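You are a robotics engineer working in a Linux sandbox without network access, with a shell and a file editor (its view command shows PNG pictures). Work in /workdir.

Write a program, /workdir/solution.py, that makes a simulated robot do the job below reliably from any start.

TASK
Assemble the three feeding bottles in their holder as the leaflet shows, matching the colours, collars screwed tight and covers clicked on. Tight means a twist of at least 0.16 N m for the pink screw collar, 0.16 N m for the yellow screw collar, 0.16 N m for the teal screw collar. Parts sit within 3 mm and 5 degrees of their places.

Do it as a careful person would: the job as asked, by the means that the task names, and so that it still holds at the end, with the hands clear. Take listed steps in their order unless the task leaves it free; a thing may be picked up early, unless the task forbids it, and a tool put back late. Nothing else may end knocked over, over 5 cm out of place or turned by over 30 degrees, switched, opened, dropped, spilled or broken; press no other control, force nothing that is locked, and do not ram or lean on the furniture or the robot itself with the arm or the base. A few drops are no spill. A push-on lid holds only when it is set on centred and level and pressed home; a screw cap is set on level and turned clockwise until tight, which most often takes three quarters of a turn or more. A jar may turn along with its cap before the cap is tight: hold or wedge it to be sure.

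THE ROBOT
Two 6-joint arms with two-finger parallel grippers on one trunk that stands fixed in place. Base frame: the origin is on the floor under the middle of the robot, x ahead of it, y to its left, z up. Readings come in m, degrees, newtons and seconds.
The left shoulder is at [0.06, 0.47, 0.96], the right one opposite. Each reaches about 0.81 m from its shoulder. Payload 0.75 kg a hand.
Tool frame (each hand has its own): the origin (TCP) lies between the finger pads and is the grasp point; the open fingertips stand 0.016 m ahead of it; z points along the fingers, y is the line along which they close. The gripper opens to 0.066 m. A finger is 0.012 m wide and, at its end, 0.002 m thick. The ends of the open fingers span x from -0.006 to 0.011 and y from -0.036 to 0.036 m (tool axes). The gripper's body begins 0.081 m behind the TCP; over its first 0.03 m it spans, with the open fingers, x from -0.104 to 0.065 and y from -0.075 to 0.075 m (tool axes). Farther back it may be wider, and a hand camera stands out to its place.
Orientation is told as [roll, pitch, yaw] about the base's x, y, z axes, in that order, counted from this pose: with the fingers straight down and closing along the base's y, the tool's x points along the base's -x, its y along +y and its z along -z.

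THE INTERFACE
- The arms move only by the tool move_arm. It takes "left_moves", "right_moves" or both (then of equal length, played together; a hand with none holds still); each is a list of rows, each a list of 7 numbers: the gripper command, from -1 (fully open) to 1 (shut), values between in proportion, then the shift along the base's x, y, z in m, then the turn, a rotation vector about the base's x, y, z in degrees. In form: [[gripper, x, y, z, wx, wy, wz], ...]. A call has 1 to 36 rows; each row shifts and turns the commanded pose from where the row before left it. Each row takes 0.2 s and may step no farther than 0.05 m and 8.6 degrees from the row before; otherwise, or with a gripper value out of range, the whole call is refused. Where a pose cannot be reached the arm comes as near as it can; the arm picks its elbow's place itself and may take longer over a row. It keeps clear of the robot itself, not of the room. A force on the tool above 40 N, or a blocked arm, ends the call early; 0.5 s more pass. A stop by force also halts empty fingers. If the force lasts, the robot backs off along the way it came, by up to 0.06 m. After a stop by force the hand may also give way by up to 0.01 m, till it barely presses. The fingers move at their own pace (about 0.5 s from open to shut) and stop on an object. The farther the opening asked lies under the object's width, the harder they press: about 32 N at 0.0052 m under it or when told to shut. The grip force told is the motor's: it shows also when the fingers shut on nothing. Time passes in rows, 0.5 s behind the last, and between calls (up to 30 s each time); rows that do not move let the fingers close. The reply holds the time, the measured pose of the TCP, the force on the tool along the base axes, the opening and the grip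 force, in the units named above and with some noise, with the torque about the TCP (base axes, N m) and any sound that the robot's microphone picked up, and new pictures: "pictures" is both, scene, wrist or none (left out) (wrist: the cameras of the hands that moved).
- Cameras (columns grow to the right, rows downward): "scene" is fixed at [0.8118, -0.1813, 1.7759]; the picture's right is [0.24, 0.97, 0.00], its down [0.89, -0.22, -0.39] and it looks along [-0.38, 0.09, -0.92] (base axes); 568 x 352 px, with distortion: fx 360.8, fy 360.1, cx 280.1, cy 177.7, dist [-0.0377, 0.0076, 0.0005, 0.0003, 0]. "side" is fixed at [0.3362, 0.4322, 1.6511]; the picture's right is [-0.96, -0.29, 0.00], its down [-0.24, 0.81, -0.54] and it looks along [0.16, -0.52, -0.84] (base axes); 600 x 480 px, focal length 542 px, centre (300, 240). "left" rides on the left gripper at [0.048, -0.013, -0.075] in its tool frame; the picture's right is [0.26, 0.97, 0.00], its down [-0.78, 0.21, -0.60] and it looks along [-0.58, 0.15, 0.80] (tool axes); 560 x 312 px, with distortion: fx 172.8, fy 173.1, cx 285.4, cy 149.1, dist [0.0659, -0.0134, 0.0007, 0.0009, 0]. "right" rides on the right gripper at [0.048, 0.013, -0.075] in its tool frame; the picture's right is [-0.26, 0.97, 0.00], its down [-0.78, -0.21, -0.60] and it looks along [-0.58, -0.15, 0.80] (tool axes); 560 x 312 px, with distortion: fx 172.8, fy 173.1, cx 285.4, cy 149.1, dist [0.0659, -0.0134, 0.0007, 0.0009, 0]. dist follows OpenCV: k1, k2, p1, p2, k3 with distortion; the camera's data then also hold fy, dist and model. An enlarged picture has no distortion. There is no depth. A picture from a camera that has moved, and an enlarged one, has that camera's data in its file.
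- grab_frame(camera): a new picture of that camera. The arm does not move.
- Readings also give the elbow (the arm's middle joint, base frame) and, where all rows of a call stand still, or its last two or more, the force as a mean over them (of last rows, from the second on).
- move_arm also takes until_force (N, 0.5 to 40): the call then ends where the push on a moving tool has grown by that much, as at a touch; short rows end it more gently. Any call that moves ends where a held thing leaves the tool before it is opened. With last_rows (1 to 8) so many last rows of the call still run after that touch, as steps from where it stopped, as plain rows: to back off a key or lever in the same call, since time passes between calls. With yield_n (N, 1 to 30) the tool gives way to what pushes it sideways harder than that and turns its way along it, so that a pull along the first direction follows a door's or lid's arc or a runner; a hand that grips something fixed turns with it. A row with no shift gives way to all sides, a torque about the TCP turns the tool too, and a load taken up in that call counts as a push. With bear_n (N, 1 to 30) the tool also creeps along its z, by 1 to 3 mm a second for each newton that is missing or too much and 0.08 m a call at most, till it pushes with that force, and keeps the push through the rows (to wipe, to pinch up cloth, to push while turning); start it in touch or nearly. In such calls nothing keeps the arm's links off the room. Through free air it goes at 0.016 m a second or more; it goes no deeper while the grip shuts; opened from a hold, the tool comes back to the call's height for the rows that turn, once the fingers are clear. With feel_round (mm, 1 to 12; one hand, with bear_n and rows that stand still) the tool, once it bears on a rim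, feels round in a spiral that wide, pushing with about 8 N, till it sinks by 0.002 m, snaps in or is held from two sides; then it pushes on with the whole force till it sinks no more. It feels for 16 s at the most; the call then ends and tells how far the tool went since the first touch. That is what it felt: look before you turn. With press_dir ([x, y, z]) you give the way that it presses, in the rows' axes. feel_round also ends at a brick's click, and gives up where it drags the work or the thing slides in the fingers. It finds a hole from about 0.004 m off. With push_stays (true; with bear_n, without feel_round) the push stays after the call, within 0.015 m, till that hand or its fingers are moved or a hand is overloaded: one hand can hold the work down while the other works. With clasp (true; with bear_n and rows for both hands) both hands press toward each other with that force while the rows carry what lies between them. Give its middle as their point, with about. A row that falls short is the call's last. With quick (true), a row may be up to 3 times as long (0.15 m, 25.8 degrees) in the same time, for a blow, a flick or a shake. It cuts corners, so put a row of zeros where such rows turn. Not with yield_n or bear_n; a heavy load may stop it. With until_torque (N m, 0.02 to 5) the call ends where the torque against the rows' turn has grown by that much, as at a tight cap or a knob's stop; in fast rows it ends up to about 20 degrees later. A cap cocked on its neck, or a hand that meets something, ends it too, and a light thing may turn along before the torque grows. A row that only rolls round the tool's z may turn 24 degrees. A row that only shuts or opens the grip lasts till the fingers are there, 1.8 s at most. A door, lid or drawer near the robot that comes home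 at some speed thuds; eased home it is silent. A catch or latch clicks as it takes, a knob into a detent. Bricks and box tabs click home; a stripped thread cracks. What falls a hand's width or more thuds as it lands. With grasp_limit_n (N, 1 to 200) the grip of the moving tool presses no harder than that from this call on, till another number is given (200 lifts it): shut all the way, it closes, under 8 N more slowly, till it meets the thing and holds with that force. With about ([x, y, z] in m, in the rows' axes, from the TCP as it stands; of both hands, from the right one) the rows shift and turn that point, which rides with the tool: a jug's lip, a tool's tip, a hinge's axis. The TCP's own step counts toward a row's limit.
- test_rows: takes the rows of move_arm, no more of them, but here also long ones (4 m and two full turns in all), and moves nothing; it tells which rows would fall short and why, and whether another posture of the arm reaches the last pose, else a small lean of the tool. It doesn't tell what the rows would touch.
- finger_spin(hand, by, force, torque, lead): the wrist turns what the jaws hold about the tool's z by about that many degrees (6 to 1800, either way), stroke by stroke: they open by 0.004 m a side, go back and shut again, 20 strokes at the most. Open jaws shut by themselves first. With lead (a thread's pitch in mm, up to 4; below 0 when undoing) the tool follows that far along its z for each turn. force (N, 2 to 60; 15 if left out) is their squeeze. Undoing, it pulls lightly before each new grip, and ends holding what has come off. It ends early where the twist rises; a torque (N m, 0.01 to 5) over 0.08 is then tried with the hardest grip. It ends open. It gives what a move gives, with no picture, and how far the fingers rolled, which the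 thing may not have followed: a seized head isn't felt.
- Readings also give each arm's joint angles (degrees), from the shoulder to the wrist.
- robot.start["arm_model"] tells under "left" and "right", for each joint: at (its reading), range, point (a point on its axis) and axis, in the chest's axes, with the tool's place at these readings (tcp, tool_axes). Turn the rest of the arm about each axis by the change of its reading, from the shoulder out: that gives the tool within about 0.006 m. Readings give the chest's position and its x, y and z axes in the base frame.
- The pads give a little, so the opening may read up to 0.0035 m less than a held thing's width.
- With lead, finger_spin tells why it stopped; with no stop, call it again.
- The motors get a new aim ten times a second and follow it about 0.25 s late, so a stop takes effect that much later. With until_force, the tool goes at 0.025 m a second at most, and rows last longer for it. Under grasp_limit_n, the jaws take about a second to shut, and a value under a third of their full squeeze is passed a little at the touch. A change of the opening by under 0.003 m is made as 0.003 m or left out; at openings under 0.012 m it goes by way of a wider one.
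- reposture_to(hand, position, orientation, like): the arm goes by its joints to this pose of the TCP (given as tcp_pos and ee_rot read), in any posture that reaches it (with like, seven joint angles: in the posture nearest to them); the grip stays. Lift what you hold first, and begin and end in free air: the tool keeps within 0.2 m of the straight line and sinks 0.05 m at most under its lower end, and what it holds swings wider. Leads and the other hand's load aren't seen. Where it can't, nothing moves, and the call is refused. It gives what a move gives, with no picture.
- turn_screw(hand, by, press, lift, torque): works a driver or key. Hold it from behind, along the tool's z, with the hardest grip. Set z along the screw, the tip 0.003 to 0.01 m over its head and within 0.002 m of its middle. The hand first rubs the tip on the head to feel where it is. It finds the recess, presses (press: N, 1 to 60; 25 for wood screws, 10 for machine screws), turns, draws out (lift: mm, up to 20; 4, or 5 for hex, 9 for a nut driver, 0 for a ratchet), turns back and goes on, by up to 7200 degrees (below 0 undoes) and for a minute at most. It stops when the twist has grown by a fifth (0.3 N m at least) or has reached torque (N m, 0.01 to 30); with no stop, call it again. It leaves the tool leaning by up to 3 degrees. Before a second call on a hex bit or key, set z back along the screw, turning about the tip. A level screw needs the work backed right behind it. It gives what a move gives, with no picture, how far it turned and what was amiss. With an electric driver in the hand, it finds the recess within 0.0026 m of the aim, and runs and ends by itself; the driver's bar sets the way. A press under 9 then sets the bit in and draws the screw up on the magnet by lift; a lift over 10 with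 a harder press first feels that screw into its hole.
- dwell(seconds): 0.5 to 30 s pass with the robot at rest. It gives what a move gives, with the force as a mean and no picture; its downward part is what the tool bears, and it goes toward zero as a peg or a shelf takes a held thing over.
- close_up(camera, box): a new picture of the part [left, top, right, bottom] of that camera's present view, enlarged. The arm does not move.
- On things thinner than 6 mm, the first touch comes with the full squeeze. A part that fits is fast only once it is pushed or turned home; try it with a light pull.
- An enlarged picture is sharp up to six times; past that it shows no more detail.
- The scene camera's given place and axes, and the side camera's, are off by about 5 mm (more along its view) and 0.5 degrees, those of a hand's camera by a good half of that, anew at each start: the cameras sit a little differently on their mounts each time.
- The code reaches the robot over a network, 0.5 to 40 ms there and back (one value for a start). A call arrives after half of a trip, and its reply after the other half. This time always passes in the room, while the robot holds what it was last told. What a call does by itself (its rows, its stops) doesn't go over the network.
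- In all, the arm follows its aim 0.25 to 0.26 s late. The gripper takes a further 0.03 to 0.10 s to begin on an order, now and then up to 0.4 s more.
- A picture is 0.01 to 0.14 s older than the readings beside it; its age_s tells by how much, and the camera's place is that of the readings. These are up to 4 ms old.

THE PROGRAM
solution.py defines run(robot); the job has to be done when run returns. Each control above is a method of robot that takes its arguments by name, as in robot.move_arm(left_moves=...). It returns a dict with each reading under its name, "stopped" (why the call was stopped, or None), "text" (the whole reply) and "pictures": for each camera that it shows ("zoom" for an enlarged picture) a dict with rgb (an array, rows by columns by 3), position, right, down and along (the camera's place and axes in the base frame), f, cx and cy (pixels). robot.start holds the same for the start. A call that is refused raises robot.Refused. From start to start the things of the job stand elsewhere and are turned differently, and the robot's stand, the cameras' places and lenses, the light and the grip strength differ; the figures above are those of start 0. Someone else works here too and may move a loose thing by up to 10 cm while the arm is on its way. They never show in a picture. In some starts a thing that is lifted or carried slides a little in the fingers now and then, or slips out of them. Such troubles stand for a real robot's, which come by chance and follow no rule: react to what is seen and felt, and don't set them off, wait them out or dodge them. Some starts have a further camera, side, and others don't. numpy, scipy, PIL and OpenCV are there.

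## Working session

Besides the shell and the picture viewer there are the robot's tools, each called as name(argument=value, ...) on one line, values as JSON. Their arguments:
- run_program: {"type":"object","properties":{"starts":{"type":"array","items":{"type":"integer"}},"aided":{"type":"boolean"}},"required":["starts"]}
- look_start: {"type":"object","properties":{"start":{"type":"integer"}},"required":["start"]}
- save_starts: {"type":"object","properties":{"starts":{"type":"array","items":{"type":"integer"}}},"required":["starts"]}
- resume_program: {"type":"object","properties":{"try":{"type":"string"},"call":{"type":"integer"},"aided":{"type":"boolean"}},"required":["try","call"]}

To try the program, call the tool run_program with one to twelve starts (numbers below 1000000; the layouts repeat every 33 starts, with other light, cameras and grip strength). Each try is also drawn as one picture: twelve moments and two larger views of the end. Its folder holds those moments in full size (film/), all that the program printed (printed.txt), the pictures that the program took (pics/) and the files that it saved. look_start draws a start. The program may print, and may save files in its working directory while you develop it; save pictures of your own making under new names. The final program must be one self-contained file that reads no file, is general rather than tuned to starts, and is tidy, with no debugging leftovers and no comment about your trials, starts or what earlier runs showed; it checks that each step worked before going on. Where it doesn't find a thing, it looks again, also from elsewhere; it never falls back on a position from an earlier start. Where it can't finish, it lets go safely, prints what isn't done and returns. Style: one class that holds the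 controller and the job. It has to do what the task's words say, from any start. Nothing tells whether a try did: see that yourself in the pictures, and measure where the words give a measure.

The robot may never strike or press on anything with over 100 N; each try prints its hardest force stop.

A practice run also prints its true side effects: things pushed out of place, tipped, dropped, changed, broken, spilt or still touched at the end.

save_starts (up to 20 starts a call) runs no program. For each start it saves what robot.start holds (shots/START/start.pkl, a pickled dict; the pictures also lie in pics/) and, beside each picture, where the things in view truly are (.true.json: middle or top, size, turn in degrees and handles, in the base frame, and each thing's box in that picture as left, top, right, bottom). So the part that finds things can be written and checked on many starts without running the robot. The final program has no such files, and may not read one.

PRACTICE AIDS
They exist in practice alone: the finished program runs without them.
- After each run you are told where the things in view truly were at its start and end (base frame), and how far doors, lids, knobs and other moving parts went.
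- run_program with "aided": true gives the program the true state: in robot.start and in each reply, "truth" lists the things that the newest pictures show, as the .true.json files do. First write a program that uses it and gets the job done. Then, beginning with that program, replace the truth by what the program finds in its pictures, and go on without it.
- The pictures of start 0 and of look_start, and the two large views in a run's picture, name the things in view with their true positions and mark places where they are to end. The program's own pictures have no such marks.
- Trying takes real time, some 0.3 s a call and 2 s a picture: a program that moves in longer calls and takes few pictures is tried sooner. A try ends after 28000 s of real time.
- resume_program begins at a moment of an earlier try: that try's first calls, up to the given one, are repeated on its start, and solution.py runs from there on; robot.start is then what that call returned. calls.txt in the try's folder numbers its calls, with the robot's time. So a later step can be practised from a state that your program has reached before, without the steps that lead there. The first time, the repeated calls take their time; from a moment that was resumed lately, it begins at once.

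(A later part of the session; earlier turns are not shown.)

```bash
cd /workdir/dev; cat src/70_plan.py
```

```text
    # ---- choosing grasps

    def rate(self, arm, T, holds, gap, bodies=None, lifts=(0,), turns=None):
        """Cost of each grasp (columns) at each turn about the axis (rows) of a part at pose T, and the tool poses.

        The tool must also reach the poses lifts higher. Without bodies, only the ground is kept clear of.
        """
        poses = (T @ (self.TURNS if turns is None else turns))[:, None] @ holds
        cost = np.where(poses[..., 2, 2] < 0.05, 0.0, np.inf)
        if abs(T[2, 2]) < 0.8:
            cost += (poses[..., 2, 1] / 0.3) ** 2
        cost[np.abs(poses[..., 2, 1]) > 0.55] = np.inf
        for lift in lifts:
            usable = np.isfinite(cost)
            cost[usable] += strain(self.joints_for(arm, frame(UP * lift) @ poses[usable])) / len(lifts)
        points = hand_points(gap)
        usable = np.isfinite(cost)
        ground = self.board[2, 3] + ground_height(apply(inverse(self.board), T[:3, 3]), (BOARD,))
        lowest = (poses[usable][:, 2] @ np.c_[points[:, :3], np.ones(len(points))].T).min(1)
        cost[usable] += np.where(lowest > ground - (0 if bodies is None else BOARD_THICKNESS), 0, np.inf)
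        usable = np.isfinite(cost)
        if bodies is not None and usable.any():
            chunks = np.array_split(poses[usable], usable.sum() // 150 + 1)
            room = np.concatenate([np.minimum(self.clearance(chunk, points, bodies, 0.012),
                                              self.clearance(backed_off(chunk, 0.025), points, bodies, 0.012))
                                   for chunk in chunks])
            cost[usable] += np.where(room > 0, 2 * (1 - room / 0.012) ** 2, np.inf)
        return cost, poses

    def seat_pose(self, kind, colour):
        return self.ring_pose(colour) @ frame(UP * SEATS[kind][0] * MM)

    def open_gap(self, kind, margin):
        return min(GRIPS[kind][0][2] * MM + 2 * margin, FULL_GAP)

    def rate_seat(self, arm, kind, colour, holds, extra=()):
        _, clear, _, _, drop = np.array(SEATS[kind]) * MM
        return self.rate(arm, frame(UP * drop) @ self.seat_pose(kind, colour), holds, self.open_gap(kind, 0.005),
                         self.bodies() + list(extra), (0, clear - drop))

    def seat_costs(self, arm, kind, colour, extra=()):
        """For each grasp, the cost of setting the part into its place with it."""
        holds, slant, camera_under = grasps(kind)
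        cost = np.full(len(holds), np.inf)
        usable = camera_under & (slant > 17 * DEG) & (slant < 82 * DEG)
        cost[usable] = self.rate_seat(arm, kind, colour, holds[usable], extra)[0].min(0)
        return cost + ((slant - 35 * DEG) / (45 * DEG)) ** 2

    def pick_costs(self, arm, part, T, usable, careful=True):
        """For each of the usable grasps, the cost of taking the part from pose T with it, and the tool's pose."""
        holds = grasps(part.kind)[0]
        cost, poses = np.full(len(holds), np.inf), np.zeros_like(holds)
        if usable.any():
            bodies = self.bodies([part]) + [(part.shape, T)] if careful else None
            costs, options = self.rate(arm, T, holds[usable], self.open_gap(part.kind, 0.008), bodies, (0, 0.03))
            cost[usable], poses[usable] = costs.min(0), options[costs.argmin(0), np.arange(usable.sum())]
        return cost, poses

    def free_spots(self, part):
        """Places on the mat, between the arms, with room round them."""
        spots = apply(self.board, np.moveaxis(np.mgrid[-0.125:0.0:0.02, -0.3:0.31:0.02, 0:1], 0, -1).reshape(-1, 3))
        room = box_distance(apply(inverse(self.board), spots), *JIG) + 0.01
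        for shape, T in self.bodies([part]):
            room = np.minimum(room, norm((spots[:, None] - apply(T, shape.skin[::5]))[..., :2]).min(1))
        chosen = []
        for index in np.argsort(np.abs(spots[:, 1]) * 0.1 - np.minimum(room, 0.075)):
            if room[index] > part.shape.radius + 0.012 and all(norm(spots[index] - spot) > 0.055 for spot in chosen):
                chosen.append(spots[index])
        return chosen[:7]

    def stances(self, part, lying):
        """Ways to set a part down on the mat: its pose at rest, its pose as it is let go, and a cost."""
        kind, shape, result = part.kind, part.shape, []
        lie = next(tilt for tilt, _, _ in RESTS[kind] if tilt > 60)
        for spot in self.free_spots(part):
            if lying:
                for heading in np.arange(0, 360, 20) * DEG:
                    T = resting_pose(shape, spot, heading, [lie], self.board)
                    T = frame((spot - apply(T, shape.middle)) * [1, 1, 0]) @ T
                    result.append((T, T, 1.0))
            elif kind != "tube":
                T = frame(spot)
                result.append((T, T, 0.0))
                for lean in {"teat": (15, 30), "collar": (15, 30), "cover": (12,)}.get(kind, ()):
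                    result += [(T, resting_pose(shape, spot, heading, [lean], self.board), lean / 12)
                               for heading in np.arange(0, 360, 45) * DEG]
        return result

    def rate_stance(self, arm, part, T, holds, careful):
        """Costs and tool poses for setting the part down at pose T."""
        bodies = self.bodies([part]) if careful else None
        cost, poses = self.rate(arm, T, holds, self.open_gap(part.kind, 0.005), bodies, (0, 0.03))
        if careful:
            skin = apply(T, part.shape.skin[::3])
            local = apply(inverse(self.board), skin)
            room = min([shape_distance(shape, apply(inverse(pose), skin)).min() for shape, pose in bodies]
                       + [box_distance(local, *JIG).min(), -box_distance(local * [1, 1, 0], 0, BOARD[1] + UP).max() + 0.008])
            cost += np.inf if room < 0.008 else 0
        return cost, poses

    def best_stance(self, part, offers, finishes):
        """The best way to set the part down so that some arm can then take it to its place.

        offers: (arm, grasps, their costs so far); finishes: (arm, cost of seating with each grasp).
        Returns (cost, arm, index of the grasp, tool pose at letting go, pose at rest), or None.
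        """
        def onward(T, careful):
            key = (T.tobytes(), careful)
            if key not in known:
                known[key] = min((self.pick_costs(arm, part, T, np.isfinite(cost), careful)[0] + cost).min()
                                 for arm, cost in finishes)
            return known[key]

        def judge(stance, arm, holds, before, careful):
            rest, release, cost = stance
            cost += min(onward(rest, careful), 30)
            costs, poses = self.rate_stance(arm, part, release, holds, careful)
            best = np.unravel_index(np.argmin(costs + before), costs.shape)
            return cost + (costs + before)[best], arm, best[1], poses[best], rest

        known, best = {}, None
        for lying in (False, True):
            rough = [(judge(stance, *offer, False)[0], stance, offer)
                     for stance in self.stances(part, lying) for offer in offers]
            for cost, stance, offer in sorted(rough, key=lambda option: option[0])[:14]:
                if cost < (best[0] if best else np.inf):
                    option = judge(stance, *offer, True)
                    if option[0] < (best[0] if best else np.inf):
                        best = option
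            if best and best[0] < 8:
                break
        return best

    def plan_strokes(self, colour, wedged):
        """How to turn a collar: arm, grasp, the way to tip the bottle, and the turns at which a stroke starts and ends."""
        holds, slant, camera_under = grasps("collar")
        usable = camera_under & (slant > 12 * DEG) & (slant < 72 * DEG)
        holds, slant = frame(-UP * 0.002) @ holds[usable], slant[usable]
        foot, level = self.ring_pose(colour), frame(UP * SEATS["collar"][0] * MM)
        angles = np.arange(165, -166, -5) * DEG
        plans = []
        for arm in self.arms:
            upright = self.rate(arm, foot @ level, holds, STROKE_GAP, self.bodies(), (0, THREAD_DEPTH), turn(2, angles))[0]
            for way in np.outer([1, -1], self.board[:3, 1]) if wedged else np.zeros((1, 3)):
                cost = np.maximum(upright, self.rate(arm, tipped(foot, way, WEDGE_TILT) @ level, holds, STROKE_GAP - 0.008,
                                                     self.bodies(self.stacks[colour]), (0,), turn(2, angles))[0])
                for steps in range(4, 13 if wedged else 25):
                    worst = (np.lib.stride_tricks.sliding_window_view(cost, steps + 1, 0).max(-1) + slant
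                             + (12 if wedged else 30) / steps)
                    first, index = np.unravel_index(worst.argmin(), worst.shape)
                    plans.append(Record(arm=arm, hold=holds[index], way=way, cost=worst.min(), first=angles[first],
                                        last=angles[first + steps]))
        best = min(plans, key=lambda plan: plan.cost)
        if not np.isfinite(best.cost):
            raise RuntimeError(f"there is no way to turn the {colour} collar")
        return best

    def plan_pick(self, part, colour, arms=None, direct_only=False):
        """How to take a part that is meant for a ring: arm, tool pose, cost, and whether it can go there directly."""
        holds = grasps(part.kind)[0]
        finishes = [(arm, self.seat_costs(arm, part.kind, colour)) for arm in self.arms]
        plans = []
        for arm, finish in finishes:
            if arms is None or any(arm is other for other in arms):
                cost, poses = self.pick_costs(arm, part, part.T, np.isfinite(finish))
                best = np.argmin(cost + finish)
                plans.append(Record(arm=arm, pose=poses[best], cost=(cost + finish)[best], direct=True))
        if min(plan.cost for plan in plans) > 4.5 and not direct_only:
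            offers, pick_poses = [], {}
            for plan in plans:
                cost, poses = self.pick_costs(plan.arm, part, part.T, np.ones(len(holds), bool))
                usable = cost < min(cost.min() + 4, np.inf)
                if usable.any():
                    offers.append((plan.arm, holds[usable], cost[usable]))
                    pick_poses[plan.arm.name] = poses[usable]
            stance = self.best_stance(part, offers, finishes) if offers else None
            if stance:
                cost, arm, index = stance[:3]
                plans.append(Record(arm=arm, pose=pick_poses[arm.name][index], cost=cost + 3, direct=False,
                                    rest=stance[4]))
        best = min(plans, key=lambda plan: plan.cost)
        return best if np.isfinite(best.cost) else None
```

```bash
cd /workdir/dev; cat src/80_act.py; cat devjob.py; cat lg.sh; cat sub.py; cat build.py
```

```text
    # ---- seeing single parts

    def neighbours(self, T, without=()):
        return [(shape, pose) for shape, pose in self.bodies(without) if norm(pose[:3, 3] - T[:3, 3]) < 0.18]

    def locate(self, arm, part, radius):
        """Look for a loose part within a distance of where it was last seen. Returns whether it is there."""
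        view = self.hand_view(arm, apply(part.T, part.shape.skin), radius + 0.008)
        others = self.neighbours(part.T, [part])
        finds = [sharpen([view], part.shape, part.T, rest_spread(part.T), others, 6 if radius else 2.5)]
        if radius:
            finds += fit_part([view], part.kind, part.shape, apply(part.T, part.shape.anchor), radius, self.board, others)
        best = max(finds, key=lambda find: find.score)
        self.note("locate", part.kind, view, [(part.shape, best.T)], part.T, best.share, best.support)
        if best.quality < 0.2:
            return False
        part.T = respun(best.T, part.T)
        return True

    def holds(self, arm):
        """Whether the fingers are apart by about the width of the part that they should hold."""
        return -9 < self.finger_gap(arm) / MM - GRIPS[arm.held.kind][0][2] < 7

    def inspect(self, arm, view, others=()):
        """Measure how the held part sits in the fingers. Returns whether it is to be seen there."""
        part, T = arm.held, view.tool @ inverse(arm.grasp)
        pads = view.tool @ frame(UP * 0.008)

        def fitted(start, squash):
            find = sharpen([view], part.shape, start, [0.004] * 3 + [0.15] * 3, others, 4, (pads[:3, 1], squash))
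            find.squash = squash
            return find

        best = fitted(T, arm.squash)
        for swings, slides in (((-5, 5), (0,)), ((-12, 0, 12), (-5, 5)), ((-30, -20, 20, 30), (0,))):
            if best.support < (0.8 if len(slides) > 1 or len(swings) > 2 else 0.92):
                starts = [frame(UP * slide * MM) @ pads @ turn(1, swing * DEG) @ inverse(pads) @ T
                          for swing in swings for slide in slides]
                best = max([best] + [fitted(start, arm.squash) for start in starts], key=lambda find: find.support)
        if part.kind == "teat":
            best = max((fitted(best.T, squash) for squash in arm.squash + np.array([0, -0.02, 0.02, -0.05, 0.05])),
                       key=lambda find: find.support)
        self.note("inspect", part.kind, view, [(part.shape, best.T)], T, best.squash, best.support)
        if best.support < 0.45:
            return False
        arm.grasp, arm.squash = inverse(respun(best.T, T)) @ view.tool, best.squash
        return True

    def stack_members(self, colour):
        return [(part.shape, part.level) for part in self.stacks[colour]]

    def sight_stack(self, view, colour, foot, others):
        """Where the foot of a bottle, or its empty ring, is in a view."""
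        members = self.stack_members(colour) or [(SHAPES["ring", colour], 0)]
        top = UP * max(height + shape.height for shape, height in members)
        foot = frame([*foot[:2, 3], self.ring_pose(colour)[2, 3]], self.board[:3, :3])
        fit = align([view], stack_edges(members, others), foot, top, [0.003] * 3 + [0.01] * 3,
                    search_widths([view], apply(foot, top), 4), 0.25 * MM)
        self.note("stack", colour, view, [(shape, fit.T @ frame(UP * height)) for shape, height in members], foot,
                  fit.count, fit.support)
        return frame(apply(fit.T, top) - top, self.board[:3, :3]) if fit.support > 0.3 else foot

    # ---- taking and setting down

    def hover_posture(self, arm, T, distance):
        """The posture that holds the tool as far back from T as it can be, up to a distance."""
        options = self.joints_for(arm, np.array([backed_off(T, share * distance) for share in (1, 0.8, 0.6, 0.4, 0)]))
        return options[np.argmax(np.isfinite(strain(options)))]

    def pick(self, part, colour):
        """Take a loose part that is meant for a ring. Returns the plan that it was taken by, or None."""
        plan = self.plan_pick(part, colour)
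        for _ in range(4):
            if plan is None:
                raise RuntimeError(f"there is no way to take hold of a {part.kind}")
            arm, expected = plan.arm, part.T
            self.note("plan", arm.name, plan.cost, plan.direct)
            arm.gap = self.open_gap(part.kind, 0.008)
            self.travel(arm, self.hover_posture(arm, plan.pose, 0.065))
            if not self.locate(arm, part, 0.012):
                return None
            change = difference(part.T @ frame(part.shape.anchor), expected @ frame(part.shape.anchor))
            if norm(change[:3]) < 0.004 and norm(change[3:]) < 5 * DEG:
                break
            plan = self.plan_pick(part, colour)
        else:
            return None
        hold = inverse(expected) @ plan.pose
        self.move_line(arm, backed_off(part.T @ hold, 0.025))
        if not self.locate(arm, part, 0):
            return None
        self.move_line(arm, part.T @ hold, 0.008)
        self.settle(arm, part.T @ hold, 1.5 * MM, 2 * MM, 2)
        self.set_gap(arm, 0, grasp_limit_n=GRIP_FORCES[part.kind])
        self.note("gripped", self.finger_gap(arm) / MM, self.reading[arm.name + "_gripper_force"], difference(self.tool(arm), part.T @ hold)[:3] / MM)
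        self.loose = [other for other in self.loose if other is not part]
        arm.held, arm.grasp, arm.squash = part, inverse(part.T) @ self.tool(arm), 0.93 if part.kind == "teat" else 1
        if self.holds(arm):
            self.set_gap(arm, 0)
            self.move_line(arm, frame(UP * 0.03) @ self.tool(arm), 0.008)
        if not self.holds(arm) or not self.inspect(arm, self.hand_view(arm, apply(self.held_pose(arm), part.shape.skin))):
            raise RuntimeError("lost")
        return plan

    def held_pose(self, arm):
        return self.tool(arm) @ inverse(arm.grasp)

    def let_go(self, arm, kind):
        """Open the fingers and draw back."""
        self.set_gap(arm, self.open_gap(kind, 0.005))
        arm.held = None
        self.move_line(arm, self.tool(arm, self.hover_posture(arm, self.tool(arm), 0.04)), 0.01)

    def set_aside(self, arm, colour):
        """Put the held part down on the mat, so that it can be taken in a better way."""
        part = arm.held
        finishes = [(other, self.seat_costs(other, part.kind, colour)) for other in self.arms]
        stance = self.best_stance(part, [(arm, arm.grasp[None], np.zeros(1))], finishes)
        if stance is None:
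            raise RuntimeError(f"there is no room to set down a {part.kind}")
        pose, rest = stance[3:]
        self.note("aside", stance[0], rest[:3, 3], rest[:3, 2])
        self.travel(arm, self.joints_for(arm, frame(UP * 0.03) @ pose))
        self.move_line(arm, frame(UP * 0.008) @ pose, 0.008)
        self.move_line(arm, pose, 0.004)
        self.settle(arm, pose, 3 * MM, 1.5 * MM)
        part.T = rest
        self.loose.append(part)
        self.let_go(arm, part.kind)

    def sight(self, arm, colour, foot):
        """Measure, in one picture, the held part in the fingers and the stack under it. Returns the stack's foot."""
        part, T = arm.held, self.held_pose(arm)
        lower = apply(foot, circle(0.028, {"bottle": 0.012, "tube": 0.07}.get(part.kind, 0.09), 12))
        view = self.hand_view(arm, np.vstack([apply(T, part.shape.skin), lower]), 0.006)
        if not self.holds(arm) or not self.inspect(arm, view, self.neighbours(T)):
            raise RuntimeError("lost")
        return self.sight_stack(view, colour, foot, [(part.shape, self.held_pose(arm))])

    def seat(self, arm, colour):
        """Bring the held part to its place in a ring's stack. Returns whether it could be let go there."""
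        part, foot = arm.held, self.ring_pose(colour)
        height, clear, line_up, entered, drop = np.array(SEATS[part.kind]) * MM
        cost = self.rate_seat(arm, part.kind, colour, arm.grasp[None])[0][:, 0]
        self.note("seat cost", cost.min())
        if not np.isfinite(cost.min()):
            return False
        spin = self.TURNS[np.argmin(cost)]

        def pose(above):
            return frame(apply(foot, UP * height) + UP * above, self.board[:3, :3]) @ spin @ arm.grasp

        def offset(above):
            return difference(self.held_pose(arm), pose(above) @ inverse(arm.grasp)) / np.repeat([MM, DEG], 3)

        self.travel(arm, self.joints_for(arm, pose(clear)))
        foot = self.sight(arm, colour, foot)
        for _ in range(6):
            self.move_line(arm, pose(line_up), 0.006)
            foot = self.sight(arm, colour, foot)
            self.settle(arm, pose(line_up), {"bottle": 1.5, "tube": 2, "collar": 1}.get(part.kind, 0.6) * MM)
            self.note("lined", offset(line_up))
            self.note("mark", "lined " + part.kind, Record(arm=arm.name, colour=colour, foot=foot, spin=spin))
            self.move_line(arm, pose(entered), 0.003)
            foot = self.sight(arm, colour, foot)
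            self.note("down", offset(entered), self.reading[arm.name + "_ft_force"])
            if offset(entered)[2] < 4:
                break
            self.relax(arm)
        else:
            self.move_line(arm, pose(clear), 0.006)
            return False
        if drop < entered:
            self.move_line(arm, frame(UP * (drop - entered)) @ self.tool(arm), 0.004)
        if self.bears(arm):
            self.relax(arm)
        part.T, part.level = self.seat_pose(part.kind, colour), height
        self.let_go(arm, part.kind)
        view = self.hand_view(arm, apply(part.T, part.shape.skin))
        foot = self.sight_stack(view, colour, foot, [(part.shape, part.T)])
        self.stacks[colour].append(part)
        find = max((sharpen([view], part.shape, foot @ frame(UP * (height + above)), [0.002] * 2 + [0.004] + [0.1] * 3,
                            self.neighbours(foot, [part]), 4) for above in (0, 0.004, 0.008)), key=lambda find: find.support)
        self.note("seated", part.kind, view, [(part.shape, find.T)], foot @ frame(UP * height), find.share, find.support)
        return True

    # ---- screwing and pressing

    def stroke(self, plan, foot, level, wedge):
        """Grip a collar and turn it clockwise, pressing its bottle down or, with a wedging force, tipping it.

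        Returns how far it turned, and whether the twist stopped it.
        """
        arm, place = plan.arm, frame(UP * level) @ turn(2, plan.first)
        self.settle(arm, foot @ place @ plan.hold, MM, 2 * MM, 2)
        self.set_gap(arm, 0, grasp_limit_n=200)
        if abs(self.finger_gap(arm) / MM - GRIPS["collar"][0][2]) > 4:
            raise RuntimeError("the fingers do not meet the collar")
        grasp = inverse(foot @ place) @ self.tool(arm)
        force, shares = wedge * plan.way - (10 if wedge else 14) * UP, np.linspace(0, 1, 6 if wedge else 3)

        def pose(turned, share=1.0):
            return tipped(foot, plan.way, share * WEDGE_TILT) @ place @ turn(2, -turned) @ grasp

        self.move_through(arm, [pose(0, share) for share in shares[1:]], np.outer(shares[1:], force))
        self.note("leaning", difference(self.tool(arm), pose(0)) / np.repeat([MM, DEG], 3), self.reading[arm.name + "_ft_force"])
        sweep = plan.first - plan.last
        angles = np.linspace(0, sweep, int(sweep / ((2 if wedge else 7) * DEG)) + 2)[1:]
        stopped = self.move_through(arm, [pose(angle) for angle in angles], force, blind=True, smooth=True,
                                    **({"until_torque": TIGHT_TWIST} if wedge else {}))
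        turned = difference(pose(0), self.tool(arm))[3:] @ tipped(foot, plan.way, WEDGE_TILT)[:3, 2]
        self.note("stroke", wedge, turned / DEG, difference(self.tool(arm), pose(turned)) / np.repeat([MM, DEG], 3), self.reading[arm.name + "_ft_force"], self.reading[arm.name + "_moment"], self.finger_gap(arm) / MM)
        self.note("truth", plan.colour)
        self.move_through(arm, [pose(turned, share) for share in shares[-2::-1]],
                          np.outer(shares[-2::-1], force) * (not stopped), blind=True)
        self.set_gap(arm, STROKE_GAP)
        return turned, "torque" in (stopped or "")

    def screw(self, colour):
        """Run a collar down its thread, then tighten it until the twist stops it twice in a row."""
        collar, foot, total, stops = self.stacks[colour][-1], self.ring_pose(colour), 0.0, 0
        for wedge in (0, 2, 3):
            plan, turned = self.plan_strokes(colour, wedge > 0), 0.0
            plan.colour = colour
            arm, goal = plan.arm, total + (THREAD_TURN if wedge == 0 else 0.3 * THREAD_TURN)
            self.note("strokes", arm.name, plan.first / DEG, plan.last / DEG, plan.cost, plan.way, np.degrees(np.arccos(-plan.hold[2, 2])))
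            arm.gap = STROKE_GAP
            self.travel(arm, self.hover_posture(arm, collar.T @ turn(2, plan.first) @ plan.hold, 0.04))
            while total < goal and stops < 2:
                collar.level = SEATS["collar"][0] * MM + THREAD_DEPTH * max(1 - total / THREAD_TURN, 0)
                arc = [foot @ frame(UP * collar.level) @ turn(2, plan.first - angle) @ plan.hold
                       for angle in np.linspace(turned, 0, int(abs(turned) / (8 * DEG)) + 2)]
                self.move_line(arm, arc[0], 0.01)
                self.move_through(arm, arc[1:])
                foot = self.sight_stack(self.hand_view(arm, apply(collar.T, collar.shape.skin), 0.02), colour, foot, [])
                turned, tight = self.stroke(plan, foot, collar.level, wedge)
                total += max(turned, 10 * DEG)
                stops = (stops + 1 if turned < 15 * DEG else 1) if tight else 0
            self.let_go(arm, "collar")
            if stops == 2:
                return
        raise RuntimeError(f"the {colour} collar does not get tight")

    def press(self, arm, colour):
        """Press a cover down with the shut fingertips until it clicks."""
        cover, foot = self.stacks[colour][-1], self.ring_pose(colour)
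        turned, top = self.tool(arm)[:3, :3], UP * (cover.level + cover.shape.height)

        def pose(above):
            return frame(apply(foot, top) + UP * above, turned) @ frame([-0.005, 0, -0.016])

        self.move_line(arm, frame(UP * 0.02) @ self.tool(arm))
        arm.gap = 0.002
        self.move_line(arm, pose(0.012))
        foot = self.sight_stack(self.hand_view(arm, apply(cover.T, cover.shape.skin), 0.02), colour, foot, [])
        self.settle(arm, pose(0.008), 1.5 * MM)
        self.move_line(arm, pose(0), 0.004)
        drift = np.zeros(6)
        for force in (6, 12, 18, 24, 30, 36, 42, 48):
            stopped = self.move_through(arm, [displaced(pose(0), -drift)], -force * UP, blind=True)
            error = difference(self.tool(arm), pose(0))
            self.note("press", force, error / np.repeat([MM, DEG], 3), self.reading[arm.name + "_ft_force"], self.reading["text"].count("click"))
            drift += error * [0.7, 0.7, 0, 0.7, 0.7, 0]
            if stopped or "click" in self.reading["text"]:
                break
        self.move_through(arm, [pose(0), pose(0.01), pose(0.03)], blind=True)

    # ---- the job

    def fit(self, kind, colour):
        """Get one part into its place."""
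        for _ in range(6):
            options = [part for part in self.loose if part.kind == kind and part.colour in (None, colour)]
            plan = None
            if options:
                part = options[0]
                plan = self.pick(part, colour)
            if plan is None:
                self.survey()
            elif plan.direct and self.seat(plan.arm, colour):
                if kind == "collar":
                    self.screw(colour)
                if kind == "cover":
                    self.press(plan.arm, colour)
                return
            else:
                self.set_aside(plan.arm, colour)
        raise RuntimeError(f"the {kind} of the {colour} bottle does not get into its place")

    def work(self):
        if self.board is None:
            for arm in self.arms:
                self.park(arm)
            self.find_board()
            self.survey()
            for arm in self.arms:
                self.calibrate(arm)
            self.note("mark", "calibrated")
        for index, kind in enumerate(STEPS):
            for colour in COLOURS:
                if len(self.stacks[colour]) == index:
                    self.fit(kind, colour)
                    self.note("mark", f"{kind} {colour}")
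import os
os.environ.setdefault('OMP_NUM_THREADS','1'); os.environ.setdefault('OPENBLAS_NUM_THREADS','1')
import pickle, time, traceback, glob, shutil
from job import *
cv2.setNumThreads(1)
np.set_printoptions(precision=3,suppress=True,linewidth=200)
class Proxy:
    def __init__(s,robot): s.r=robot; s.start=robot.start; s.n=0; s.Refused=robot.Refused; s.truth=robot.start.get('truth'); s.log=open('calls.log','w',buffering=1)
    def __getattr__(s,name):
        f=getattr(s.r,name)
        def call(**k):
            s.n+=1; r=f(**k)
            if r.get('truth'): s.truth=r['truth']
            if 'time_s' in r and 'left_tcp_pos' in r:
                h='left' if 'left_moves' in k or k.get('hand')=='left' else 'right'
                rows=np.array(k.get(h+'_moves',[[0]*7]))
                print(s.n,name,h[0],len(rows),'g%.2f'%rows[-1,0],(rows.sum(0)[1:]*[1e3,1e3,1e3,1,1,1]).round(1),{a:b for a,b in k.items() if 'moves' not in a},'t',r['time_s'],(np.array(r[h+'_tcp_pos'])*1e3).round(1),r[h+'_ee_rot'],'F',np.round(r[h+'_ft_force'],1),'M',np.round(r[h+'_moment'],2),'gap %.1f'%(r[h+'_finger_gap']*1e3),'%.1f'%r[h+'_gripper_force'],r['stopped'] or '',extra(r['text']),file=s.log)
            return r
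        return call
def extra(text):
    return ' | '.join(l for l in text.split('\n') if l.strip() and not l.startswith(('left_','right_','time_s','chest')))
def overlay(view,bodies):
    im=np.ascontiguousarray(np.clip(view.rgb[:,:,::-1],0,255).astype(np.uint8))
    for shape,T in bodies:
        E=shape_edges(shape,apply(inverse(T),view.T[:3,3]),.002)
        E=unblocked(E,T,apply(inverse(T),view.T[:3,3]),[b for b in bodies if b[0] is not shape])
        for uv in np.clip(project(view,apply(T,E[:,:3])),-2000,4000): cv2.circle(im,tuple(np.int32(uv*16).tolist()),12,(0,0,255),-1,cv2.LINE_AA,4)
    return im
def name_of(shape): return next(k for k,v in SHAPES.items() if v is shape)
def fmt(w):
    if isinstance(w,np.ndarray): return str(w.round(3 if np.abs(w).max()<1 else 1))
    if isinstance(w,float): return '%.3f'%w
    return str(w)
class Pk(pickle.Pickler):
    def persistent_id(s,o):
        if isinstance(o,Record) and hasattr(o,'stencils'): return name_of(o)
class Upk(pickle.Unpickler):
    def persistent_load(s,k): return SHAPES[k]
def load(path): return Upk(open(path,'rb')).load()
class Dev(BottleJob):
    def __init__(s,robot,resume=None):
        s.out=open('log.txt','w',buffering=1); os.makedirs('v',exist_ok=True); os.makedirs('ck',exist_ok=True); s.t0=time.time()
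        p=Proxy(robot)
        if resume:
            s.__dict__.update(load(resume)); s.robot=p; s.reading=dict(s.reading,**robot.start); [setattr(x,'level',getattr(x,'level',SEATS[x.kind][0]*MM)) for st in s.stacks.values() for x in st]; p.n=int(os.path.basename(resume).split('_')[0])
        else: super().__init__(p)
    def true_offset(s):
        return np.zeros(3)
    def note(s,*w):
        head='%4d %5.0f '%(s.robot.n,s.reading['time_s'])
        if w[0]=='truth':
            if s.robot.truth:
                s.robot.grab_frame(camera='scene')
                w=[' | '.join('%s %s y%.0f t%s'%(t['name'][-6:],t['centre'][2],t['yaw'],t['tilt']) for t in s.robot.truth if (w[1] in t['name'] and t['centre'][2]>.8) or 'holder' in t['name'])]
            else: return
        if w[0]=='mark':
            s.mark=w[2] if len(w)>2 else None
            with open('ck/%d_%s.pkl'%(s.robot.n,w[1].replace(' ','_')),'wb') as f: Pk(f).dump({k:v for k,v in s.__dict__.items() if k not in('robot','out','t0')})
            print(head,'=====',w[1],'real %.0f cpu %.0f'%(time.time()-s.t0,time.process_time()),file=s.out); return
        if len(w)>2 and isinstance(w[2],Record) and hasattr(w[2],'rgb'):
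            view,bodies,prior=w[2:5]; base='v/%04d_%s_%s'%(s.robot.n,w[0],w[1])
            cv2.imwrite(base+'.jpg',overlay(view,bodies))
            pic=dict(view.picture); pic['rgb']=cv2.imencode('.png',pic['rgb'])[1]
            arm=min(s.arms,key=lambda a:norm(s.tool(a)[:3,3]-view.tool[:3,3]))
            with open(base+'.pkl','wb') as f: Pk(f).dump(dict(picture=pic,T=view.T,tool=view.tool,gain=arm.gain,arm=arm.name,squash=arm.squash,gap=s.finger_gap(arm),bodies=bodies,prior=prior,board=s.board,all=s.bodies(),truth=s.robot.truth))
            shape,T=bodies[0]; a=frame(shape.anchor if w[0]!='stack' else UP*.1*(name_of(shape)[0]!='ring'))
            d=difference(respun(T,prior)@a,prior@a)/np.repeat([MM,DEG],3); more=''
            if w[0]=='inspect':
                G=inverse(view.tool)@T; more='in hand %s axis %s'%((apply(G,UP*GRIPS[w[1]][0][0]*MM)*1e3).round(1),G[:3,2].round(3))
            else: more='at %s tilt %.1f'%((apply(inverse(s.board)@T,shape.anchor*(w[0]=='locate'))*1e3).round(1),np.degrees(np.arccos(T[2,2])))
            print(head,w[0],w[1],'d',d.round(1),*['%.2f'%x for x in w[5:]],more,file=s.out); return
        print(head,*map(fmt,w),file=s.out)
    def survey(s):
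        views=super().survey()
        for k,v in enumerate(views): cv2.imwrite('v/%04d_survey%d.jpg'%(s.robot.n,k),overlay(v,[(p.shape,p.T) for p in s.loose]))
        with open('v/%04d_survey.pkl'%s.robot.n,'wb') as f: Pk(f).dump(dict(views=[Record(**dict(vars(v),rgb=v.rgb.clip(0,255).astype(np.uint8),code=None,seen=v.seen.astype(np.float16))) for v in views],board=s.board,leaflet=s.leaflet,wanted=s.still_wanted(),truth=s.robot.start.get('truth')))
        s.note('survey',len(s.loose),'of',len(s.still_wanted()),' '.join('%s%s:t%.0f/q%.2f'%((p.colour or '')[:1],p.kind[:3],np.degrees(np.arccos(p.T[2,2])),p.quality) for p in s.loose))
        return views
def main(robot,f,resume=None,cls=Dev):
    j=cls(robot,resume)
    try: f(j)
    except Exception: traceback.print_exc(file=j.out); print(traceback.format_exc()[-300:])
    j.note('end real %.0f cpu %.0f'%(time.time()-j.t0,time.process_time()))
#!/bin/bash
# lg.sh run from to [pattern-to-drop]
awk -v a=$2 -v b=$3 '$1+0>=a && $1+0<=b' /workdir/runs/$1/log.txt | grep -v "${4:-XXXX}" | sed 's/  */ /g; s/\[ /[/g; s/ \]/]/g' | cut -c1-${5:-130}
def sub(p,*pairs):
    p='/workdir/dev/src/'+p; s=open(p).read()
    for a,b in pairs:
        assert s.count(a)==1,(p,a,s.count(a)); s=s.replace(a,b)
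    open(p,'w').write(s)
import glob
s=''.join(open(f).read() for f in sorted(glob.glob('/workdir/dev/src/*.py')))
open('/workdir/dev/job.py','w').write(s)
```

```bash
cd /workdir; grep -n "heard" runs/019_start49/calls.log | cut -c1-330; echo; grep -n "press" runs/019_start49/log.txt | cut -c1-150
```

```text
298:735 move_arm r 1 g0.94 [ -2.1  -4.7 -12.1  -1.9   0.8   0.2] {} t 964.8 [459.4  81.2 935.6] [0.2, -38.9, 59.4] F [ 3.8  5.8 13. ] M [ 0.22 -0.04 -0.02] gap 1.4 0.1  right joints allow a turn about the tool's z of: [180.0, -160.0] | heard: snap
335:782 move_arm r 1 g0.94 [ -2.6  -1.2 -10.   -0.7   0.9  -0. ] {} t 1009.6 [459.4   0.5 938.5] [-1.5, -21.5, 51.0] F [-4.5 -5.6 17. ] M [ 0.19 -0.14  0.03] gap 2.0 0.0  right joints allow a turn about the tool's z of: [170.0, -170.0] | heard: snap | stops so far: 1, the hardest at 41 N
370:829 move_arm r 1 g0.94 [-1.7 -4.5 -7.5 -1.2  1.2 -0.1] {} t 1053.8 [458.4 -74.6 937.9] [-0.7, -22.8, 44.3] F [ 1.8  1.7 15.8] M [ 0.09 -0.11 -0.03] gap 2.9 0.3  right joints allow a turn about the tool's z of: [170.0, -170.0] | heard: snap | stops so far: 2, the hardest at 41 N

162: 735   965  press 6 [ 1.6 -0.1  7.4  0.9 -0.3 -0.1] [3.8, 5.8, 13.0] 0
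163: 736   966  press 12 [-0.2 -2.8  7.3 -0.1  0.1 -0.2] [-1.7, -2.2, 14.1] 0
164: 737   966  press 18 [-1.1 -4.6  7.7 -0.9  0.2  0. ] [-3.8, -5.6, 16.3] 0
165: 738   967  press 24 [-1.1 -4.7  7.7 -1.   0.2  0.2] [-0.9, -3.5, 19.8] 0
166: 739   968  press 30 [-1.4 -3.5  7.7 -1.   0.1  0.2] [-5.4, -8.9, 22.3] 0
167: 740   968  press 36 [-1.2 -3.6  7.6 -0.9  0.3  0.4] [3.5, 3.7, 29.9] 0
169: 741   970  press 42 [-0.1 -2.4  8.  -0.4 -0.1  0.3] [-3.6, -4.4, 1.7] 0
196: 779  1008  press 6 [-0.4  0.2  4.7  0.3 -0.  -0.3] [-0.6, 0.2, 8.8] 0
197: 780  1008  press 12 [-1.1 -0.9  4.2  0.   0.2 -0.2] [-2.2, -1.7, 12.4] 0
198: 781  1009  press 18 [-1.9 -2.4  4.2 -0.5  0.5 -0.2] [-2.6, -2.5, 16.9] 0
199: 782  1010  press 24 [-2.5 -2.8  4.1 -0.6  0.8 -0.2] [-4.5, -5.6, 17.0] 0
200: 783  1010  press 30 [-1.6 -1.2  3.6 -0.1  0.5 -0.2] [6.0, 6.5, 24.7] 0
201: 784  1011  press 36 [-1.3 -1.3  3.3 -0.2  0.3 -0.3] [9.4, 9.4, 33.7] 0
202: 785  1012  press 42 [-1.6 -1.3  3.3 -0.2  0.4 -0.2] [5.7, 4.8, 34.6] 0
204: 786  1013  press 48 [-1.  -1.3  4.1 -0.   0.3 -0.3] [2.4, 3.3, 4.8] 0
238: 828  1053  press 6 [-0.   1.1  5.3  0.4 -0.3 -0.1] [-0.2, -0.8, 10.2] 0
239: 829  1054  press 12 [-1.3  0.1  4.3  0.1  0.1 -0.2] [1.8, 1.7, 15.8] 0
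240: 830  1054  press 18 [-2.1 -1.3  4.3 -0.2  0.5 -0.2] [1.0, 2.1, 21.5] 0
241: 831  1055  press 24 [-2.2 -1.7  4.3 -0.4  0.5 -0.3] [1.4, 0.1, 25.0] 0
242: 832  1056  press 30 [-2.4 -1.6  4.2 -0.3  0.5 -0.3] [1.7, 1.6, 29.4] 0
243: 833  1057  press 36 [-2.7 -2.   3.8 -0.3  0.7 -0.4] [-0.7, -0.8, 36.2] 0
244: 834  1057  press 42 [-2.4 -2.1  3.9 -0.3  0.7 -0.4] [4.1, 3.7, 39.5] 0
246: 835  1058  press 48 [-1.5 -0.8  4.8  0.   0.2 -0.6] [3.2, 4.0, 5.4] 0
```

```bash
cd /workdir; dev/lg.sh 019_start49 0 700 "stack\|leaning" 170 | head -120
```

```text
 369 498 strokes right 110.000 -10.000 1.609 [0. 0. 0.] 15.000
 378 512 stroke 0 120.317 [-6.2 3.1 -0.3 -2.1 2.5 -0.] [-1.8, -1.9, 9.8] [0.83, -0.22, 0.17] 46.300
 378 512 bottle 0.815 y-5 t5 | collar 0.874 y-89 t5 | holder 0.768 y-90 t0
 389 526 stroke 0 120.604 [-4.9 0.5 -1.6 -1.2 2.3 -0.] [-0.7, -3.1, 12.0] [0.62, -0.23, 0.07] 46.600
 389 526 bottle 0.815 y-2 t4 | collar 0.873 y154 t4 | holder 0.768 y-90 t0
 400 541 stroke 0 120.177 [-4.5 0.2 -1.2 -1.6 2.1 -0.] [-1.3, -3.8, 13.5] [0.61, -0.2, 0.12] 47.000
 400 541 bottle 0.815 y-1 t3 | collar 0.872 y36 t3 | holder 0.768 y-90 t0
 411 555 stroke 0 120.296 [-5.3 0.1 -1.6 -1.2 2.3 -0.] [-1.9, -2.6, 11.8] [0.57, -0.32, 0.14] 46.600
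 411 555 bottle 0.815 y-1 t5 | collar 0.871 y-83 t5 | holder 0.768 y-90 t0
 422 570 stroke 0 120.226 [-2.7 -0.1 -0.9 -0.8 2. -0.] [0.6, -1.4, 12.4] [0.72, -0.33, 0.08] 46.300
 422 570 bottle 0.815 y-1 t3 | collar 0.87 y158 t3 | holder 0.768 y-90 t0
 433 585 stroke 0 119.548 [-5.9 1.4 -0.4 -1.4 2. -0.] [-0.6, -2.1, 14.0] [0.57, -0.12, 0.29] 46.300
 433 585 bottle 0.815 y-1 t5 | collar 0.869 y45 t5 | holder 0.768 y-90 t0
 438 590 strokes right 75.000 15.000 1.300 [-0.002 -1. -0.] 15.000
 447 603 stopped: stopped in row 9 (right hand): the torque grew by the amount asked; the commanded pose is now the measured one
 447 603 stroke 2 11.347 [-3.9 -1.9 0.4 -1.6 -0.4 -0.1] [3.8, 2.9, -1.3] [-0.25, 0.06, -0.02] 46.400
 447 603 bottle 0.817 y-1 t11 | collar 0.87 y33 t11 | holder 0.768 y-91 t0
 457 613 stopped: stopped in row 4 (right hand): the torque grew by the amount asked; the commanded pose is now the measured one
 457 613 stroke 2 1.884 [-1.9 -3.1 -0.8 -1.2 -0.7 -0.1] [0.7, 0.4, -0.3] [-0.01, -0.14, -0.03] 46.600
 457 613 bottle 0.817 y-1 t10 | collar 0.87 y33 t10 | holder 0.768 y-91 t0
 462 617 strokes left 5.000 -100.000 2.688 [0. 0. 0.] 20.000
 472 637 stroke 0 105.091 [3.9 6.4 -1.2 2.5 1.1 -0.] [-3.1, 1.6, 12.1] [-0.17, -0.59, 0.17] 46.300
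 472 637 bottle 0.815 y94 t3 | collar 0.874 y140 t3 | holder 0.768 y-91 t0
 483 651 stroke 0 105.064 [2. 5.5 -1.5 2.6 1.1 -0.] [-5.3, 2.9, 14.3] [-0.17, -0.44, 0.14] 47.000
 483 651 bottle 0.814 y92 t2 | collar 0.872 y34 t2 | holder 0.768 y-91 t0
 494 664 stroke 0 104.871 [1.8 5.8 -2.2 2.4 0.7 -0.] [-5.2, 2.7, 14.6] [-0.23, -0.43, 0.13] 46.300
 494 664 bottle 0.815 y89 t2 | collar 0.872 y-69 t2 | holder 0.768 y-91 t0
 505 679 stroke 0 105.227 [1.9 5.3 -2. 2.4 0.9 -0.] [-3.0, 2.0, 13.7] [-0.3, -0.67, 0.16] 46.300
 505 679 bottle 0.814 y88 t1 | collar 0.871 y-174 t1 | holder 0.768 y-91 t0
 516 693 stroke 0 105.028 [2.4 6.6 -1.8 2.3 0.9 -0.] [-3.2, 2.5, 12.6] [-0.24, -0.48, 0.11] 47.000
 516 693 bottle 0.815 y88 t2 | collar 0.87 y81 t2 | holder 0.768 y-91 t0
 527 708 stroke 0 105.155 [2.7 8. -1.5 2.4 1.3 -0.] [6.5, -4.6, 16.1] [0.13, -0.21, 0.05] 46.300
 527 708 bottle 0.815 y88 t3 | collar 0.869 y-24 t3 | holder 0.768 y-91 t0
 538 722 stroke 0 105.017 [3.7 5.2 -1.5 2.5 1.3 -0.] [-5.0, 3.6, 14.3] [-0.27, -0.5, 0.19] 46.300
 538 722 bottle 0.814 y68 t1 | collar 0.868 y-128 t2 | holder 0.768 y-91 t0
 543 726 strokes left -55.000 -90.000 2.703 [0.002 1. 0.] 15.000
 551 742 stroke 2 35.066 [4.3 10.2 11.7 0.7 -0.6 0.1] [-8.8, 4.4, -0.7] [-0.15, 0.04, 0.01] 46.300
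 551 742 bottle 0.829 y38 t13 | collar 0.882 y-166 t12 | holder 0.77 y-89 t3
 562 756 stopped: stopped in row 7 (left hand): the torque grew by the amount asked; the commanded pose is now the measured one
 562 756 stroke 2 10.736 [-3.2 5.2 2.7 0.9 0.2 -0.] [3.5, -3.4, -1.5] [0.21, 0.08, -0.04] 46.400
 562 756 bottle 0.822 y34 t10 | collar 0.875 y-172 t10 | holder 0.774 y-92 t3
 573 768 stopped: stopped in row 4 (left hand): the torque grew by the amount asked; the commanded pose is now the measured one
 573 768 stroke 2 4.123 [-2.1 3. 0.3 0.8 0.2 -0.] [2.4, -4.1, 0.3] [0.14, 0.19, -0.01] 46.800
 573 768 bottle 0.82 y38 t10 | collar 0.873 y-173 t10 | holder 0.771 y-92 t2
 578 773 strokes left 15.000 -105.000 1.610 [0. 0. 0.] 15.000
 587 787 stroke 0 120.201 [3.4 7.7 -6.9 2.7 2.4 -0.] [-3.6, 3.1, 8.4] [-0.26, -0.42, 0.14] 47.000
 587 787 bottle 0.815 y41 t3 | collar 0.874 y51 t3 | holder 0.771 y-92 t2
 598 802 stroke 0 120.181 [2.5 7. -2.7 2.1 1.2 -0.] [-2.8, 0.9, 13.7] [-0.34, -0.7, 0.13] 46.100
 598 802 bottle 0.815 y43 t3 | collar 0.873 y-65 t3 | holder 0.771 y-91 t2
 609 817 stroke 0 120.399 [-1.2 4.6 -2.7 2.3 1.7 -0.] [-4.7, 0.8, 13.5] [-0.15, -0.3, 0.11] 46.100
 609 817 bottle 0.815 y44 t3 | collar 0.872 y177 t3 | holder 0.77 y-91 t2
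 620 832 stroke 0 120.374 [-0.2 4. -2.4 2.5 2. -0.] [3.6, -4.6, 18.5] [0.11, 0.06, -0.06] 46.600
 620 832 bottle 0.815 y43 t3 | collar 0.871 y58 t3 | holder 0.77 y-91 t3
 631 846 stroke 0 120.349 [-0.8 4.1 -3.4 2.4 1.4 -0.] [-4.7, 1.8, 15.1] [-0.18, -0.28, 0.08] 46.800
 631 846 bottle 0.815 y42 t3 | collar 0.87 y-61 t3 | holder 0.77 y-91 t2
 642 860 stroke 0 119.747 [-0.6 5.6 -2.5 2. 1.5 -0.] [-4.8, 0.2, 13.4] [-0.22, -0.43, 0.28] 46.100
 642 860 bottle 0.816 y37 t3 | collar 0.87 y178 t4 | holder 0.771 y-91 t2
 647 865 strokes left -10.000 -70.000 1.300 [0.002 1. 0.] 15.000
 656 882 stopped: stopped in row 13 (left hand): the torque grew by the amount asked; the commanded pose is now the measured one
 656 882 stroke 2 20.950 [-4.2 0.8 0.3 -0.1 1. -0.1] [-0.5, 0.4, 2.2] [-0.03, 0.08, -0.32] 46.300
 656 882 bottle 0.819 y30 t7 | collar 0.872 y158 t7 | holder 0.77 y-92 t2
 667 895 stopped: stopped in row 11 (left hand): the torque grew by the amount asked; the commanded pose is now the measured one
 667 895 stroke 2 17.272 [-4.7 3. -1.1 0. 0.9 -0.1] [-0.5, 1.2, 1.4] [-0.08, -0.02, -0.11] 46.100
 667 895 bottle 0.818 y15 t8 | collar 0.871 y143 t8 | holder 0.771 y-91 t2
 678 907 stopped: stopped in row 4 (left hand): the torque grew by the amount asked; the commanded pose is now the measured one
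 678 907 stroke 2 4.574 [-2.8 0.7 2.4 -0.3 0.6 -0.1] [0.5, 0.0, 0.8] [-0.03, 0.14, -0.04] 46.600
 678 907 bottle 0.82 y11 t8 | collar 0.873 y139 t8 | holder 0.77 y-92 t3
 683 912 ===== screwed real 1972 cpu 10
 683 912 plan right 0.293 True
 686 922 locate cover d [-1.3 1.1 0.2 1. -0.1 0.] 0.90 0.96 at [109.1 -244.7 24.] tilt 0.7
 688 924 locate cover d [0.7 1.2 -0.6 -0.1 0.1 0.] 0.86 0.96 at [109.7 -243.5 23.4] tilt 0.6
 691 928 gripped 43.000 12.800 [0.5 2.4 -0.2]
 694 930 inspect cover d [1.6 1.4 0.6 0.8 -0.3 -0.] 1.00 0.85 in hand [0.1 -1.4 8.] axis [-0.632 0. -0.775]
 694 930 seat cost 0.084
 696 934 inspect cover d [-0.2 -0. 0.2 -1. -0.1 -0.] 1.00 0.87 in hand [0. -1.3 7.7] axis [-0.643 0.011 -0.766]
 698 936 inspect cover d [-0.5 -0.7 0.3 0.4 1.1 0.] 1.00 0.98 in hand [0.5 -1.1 7.] axis [-0.645 -0.01 -0.764]
```

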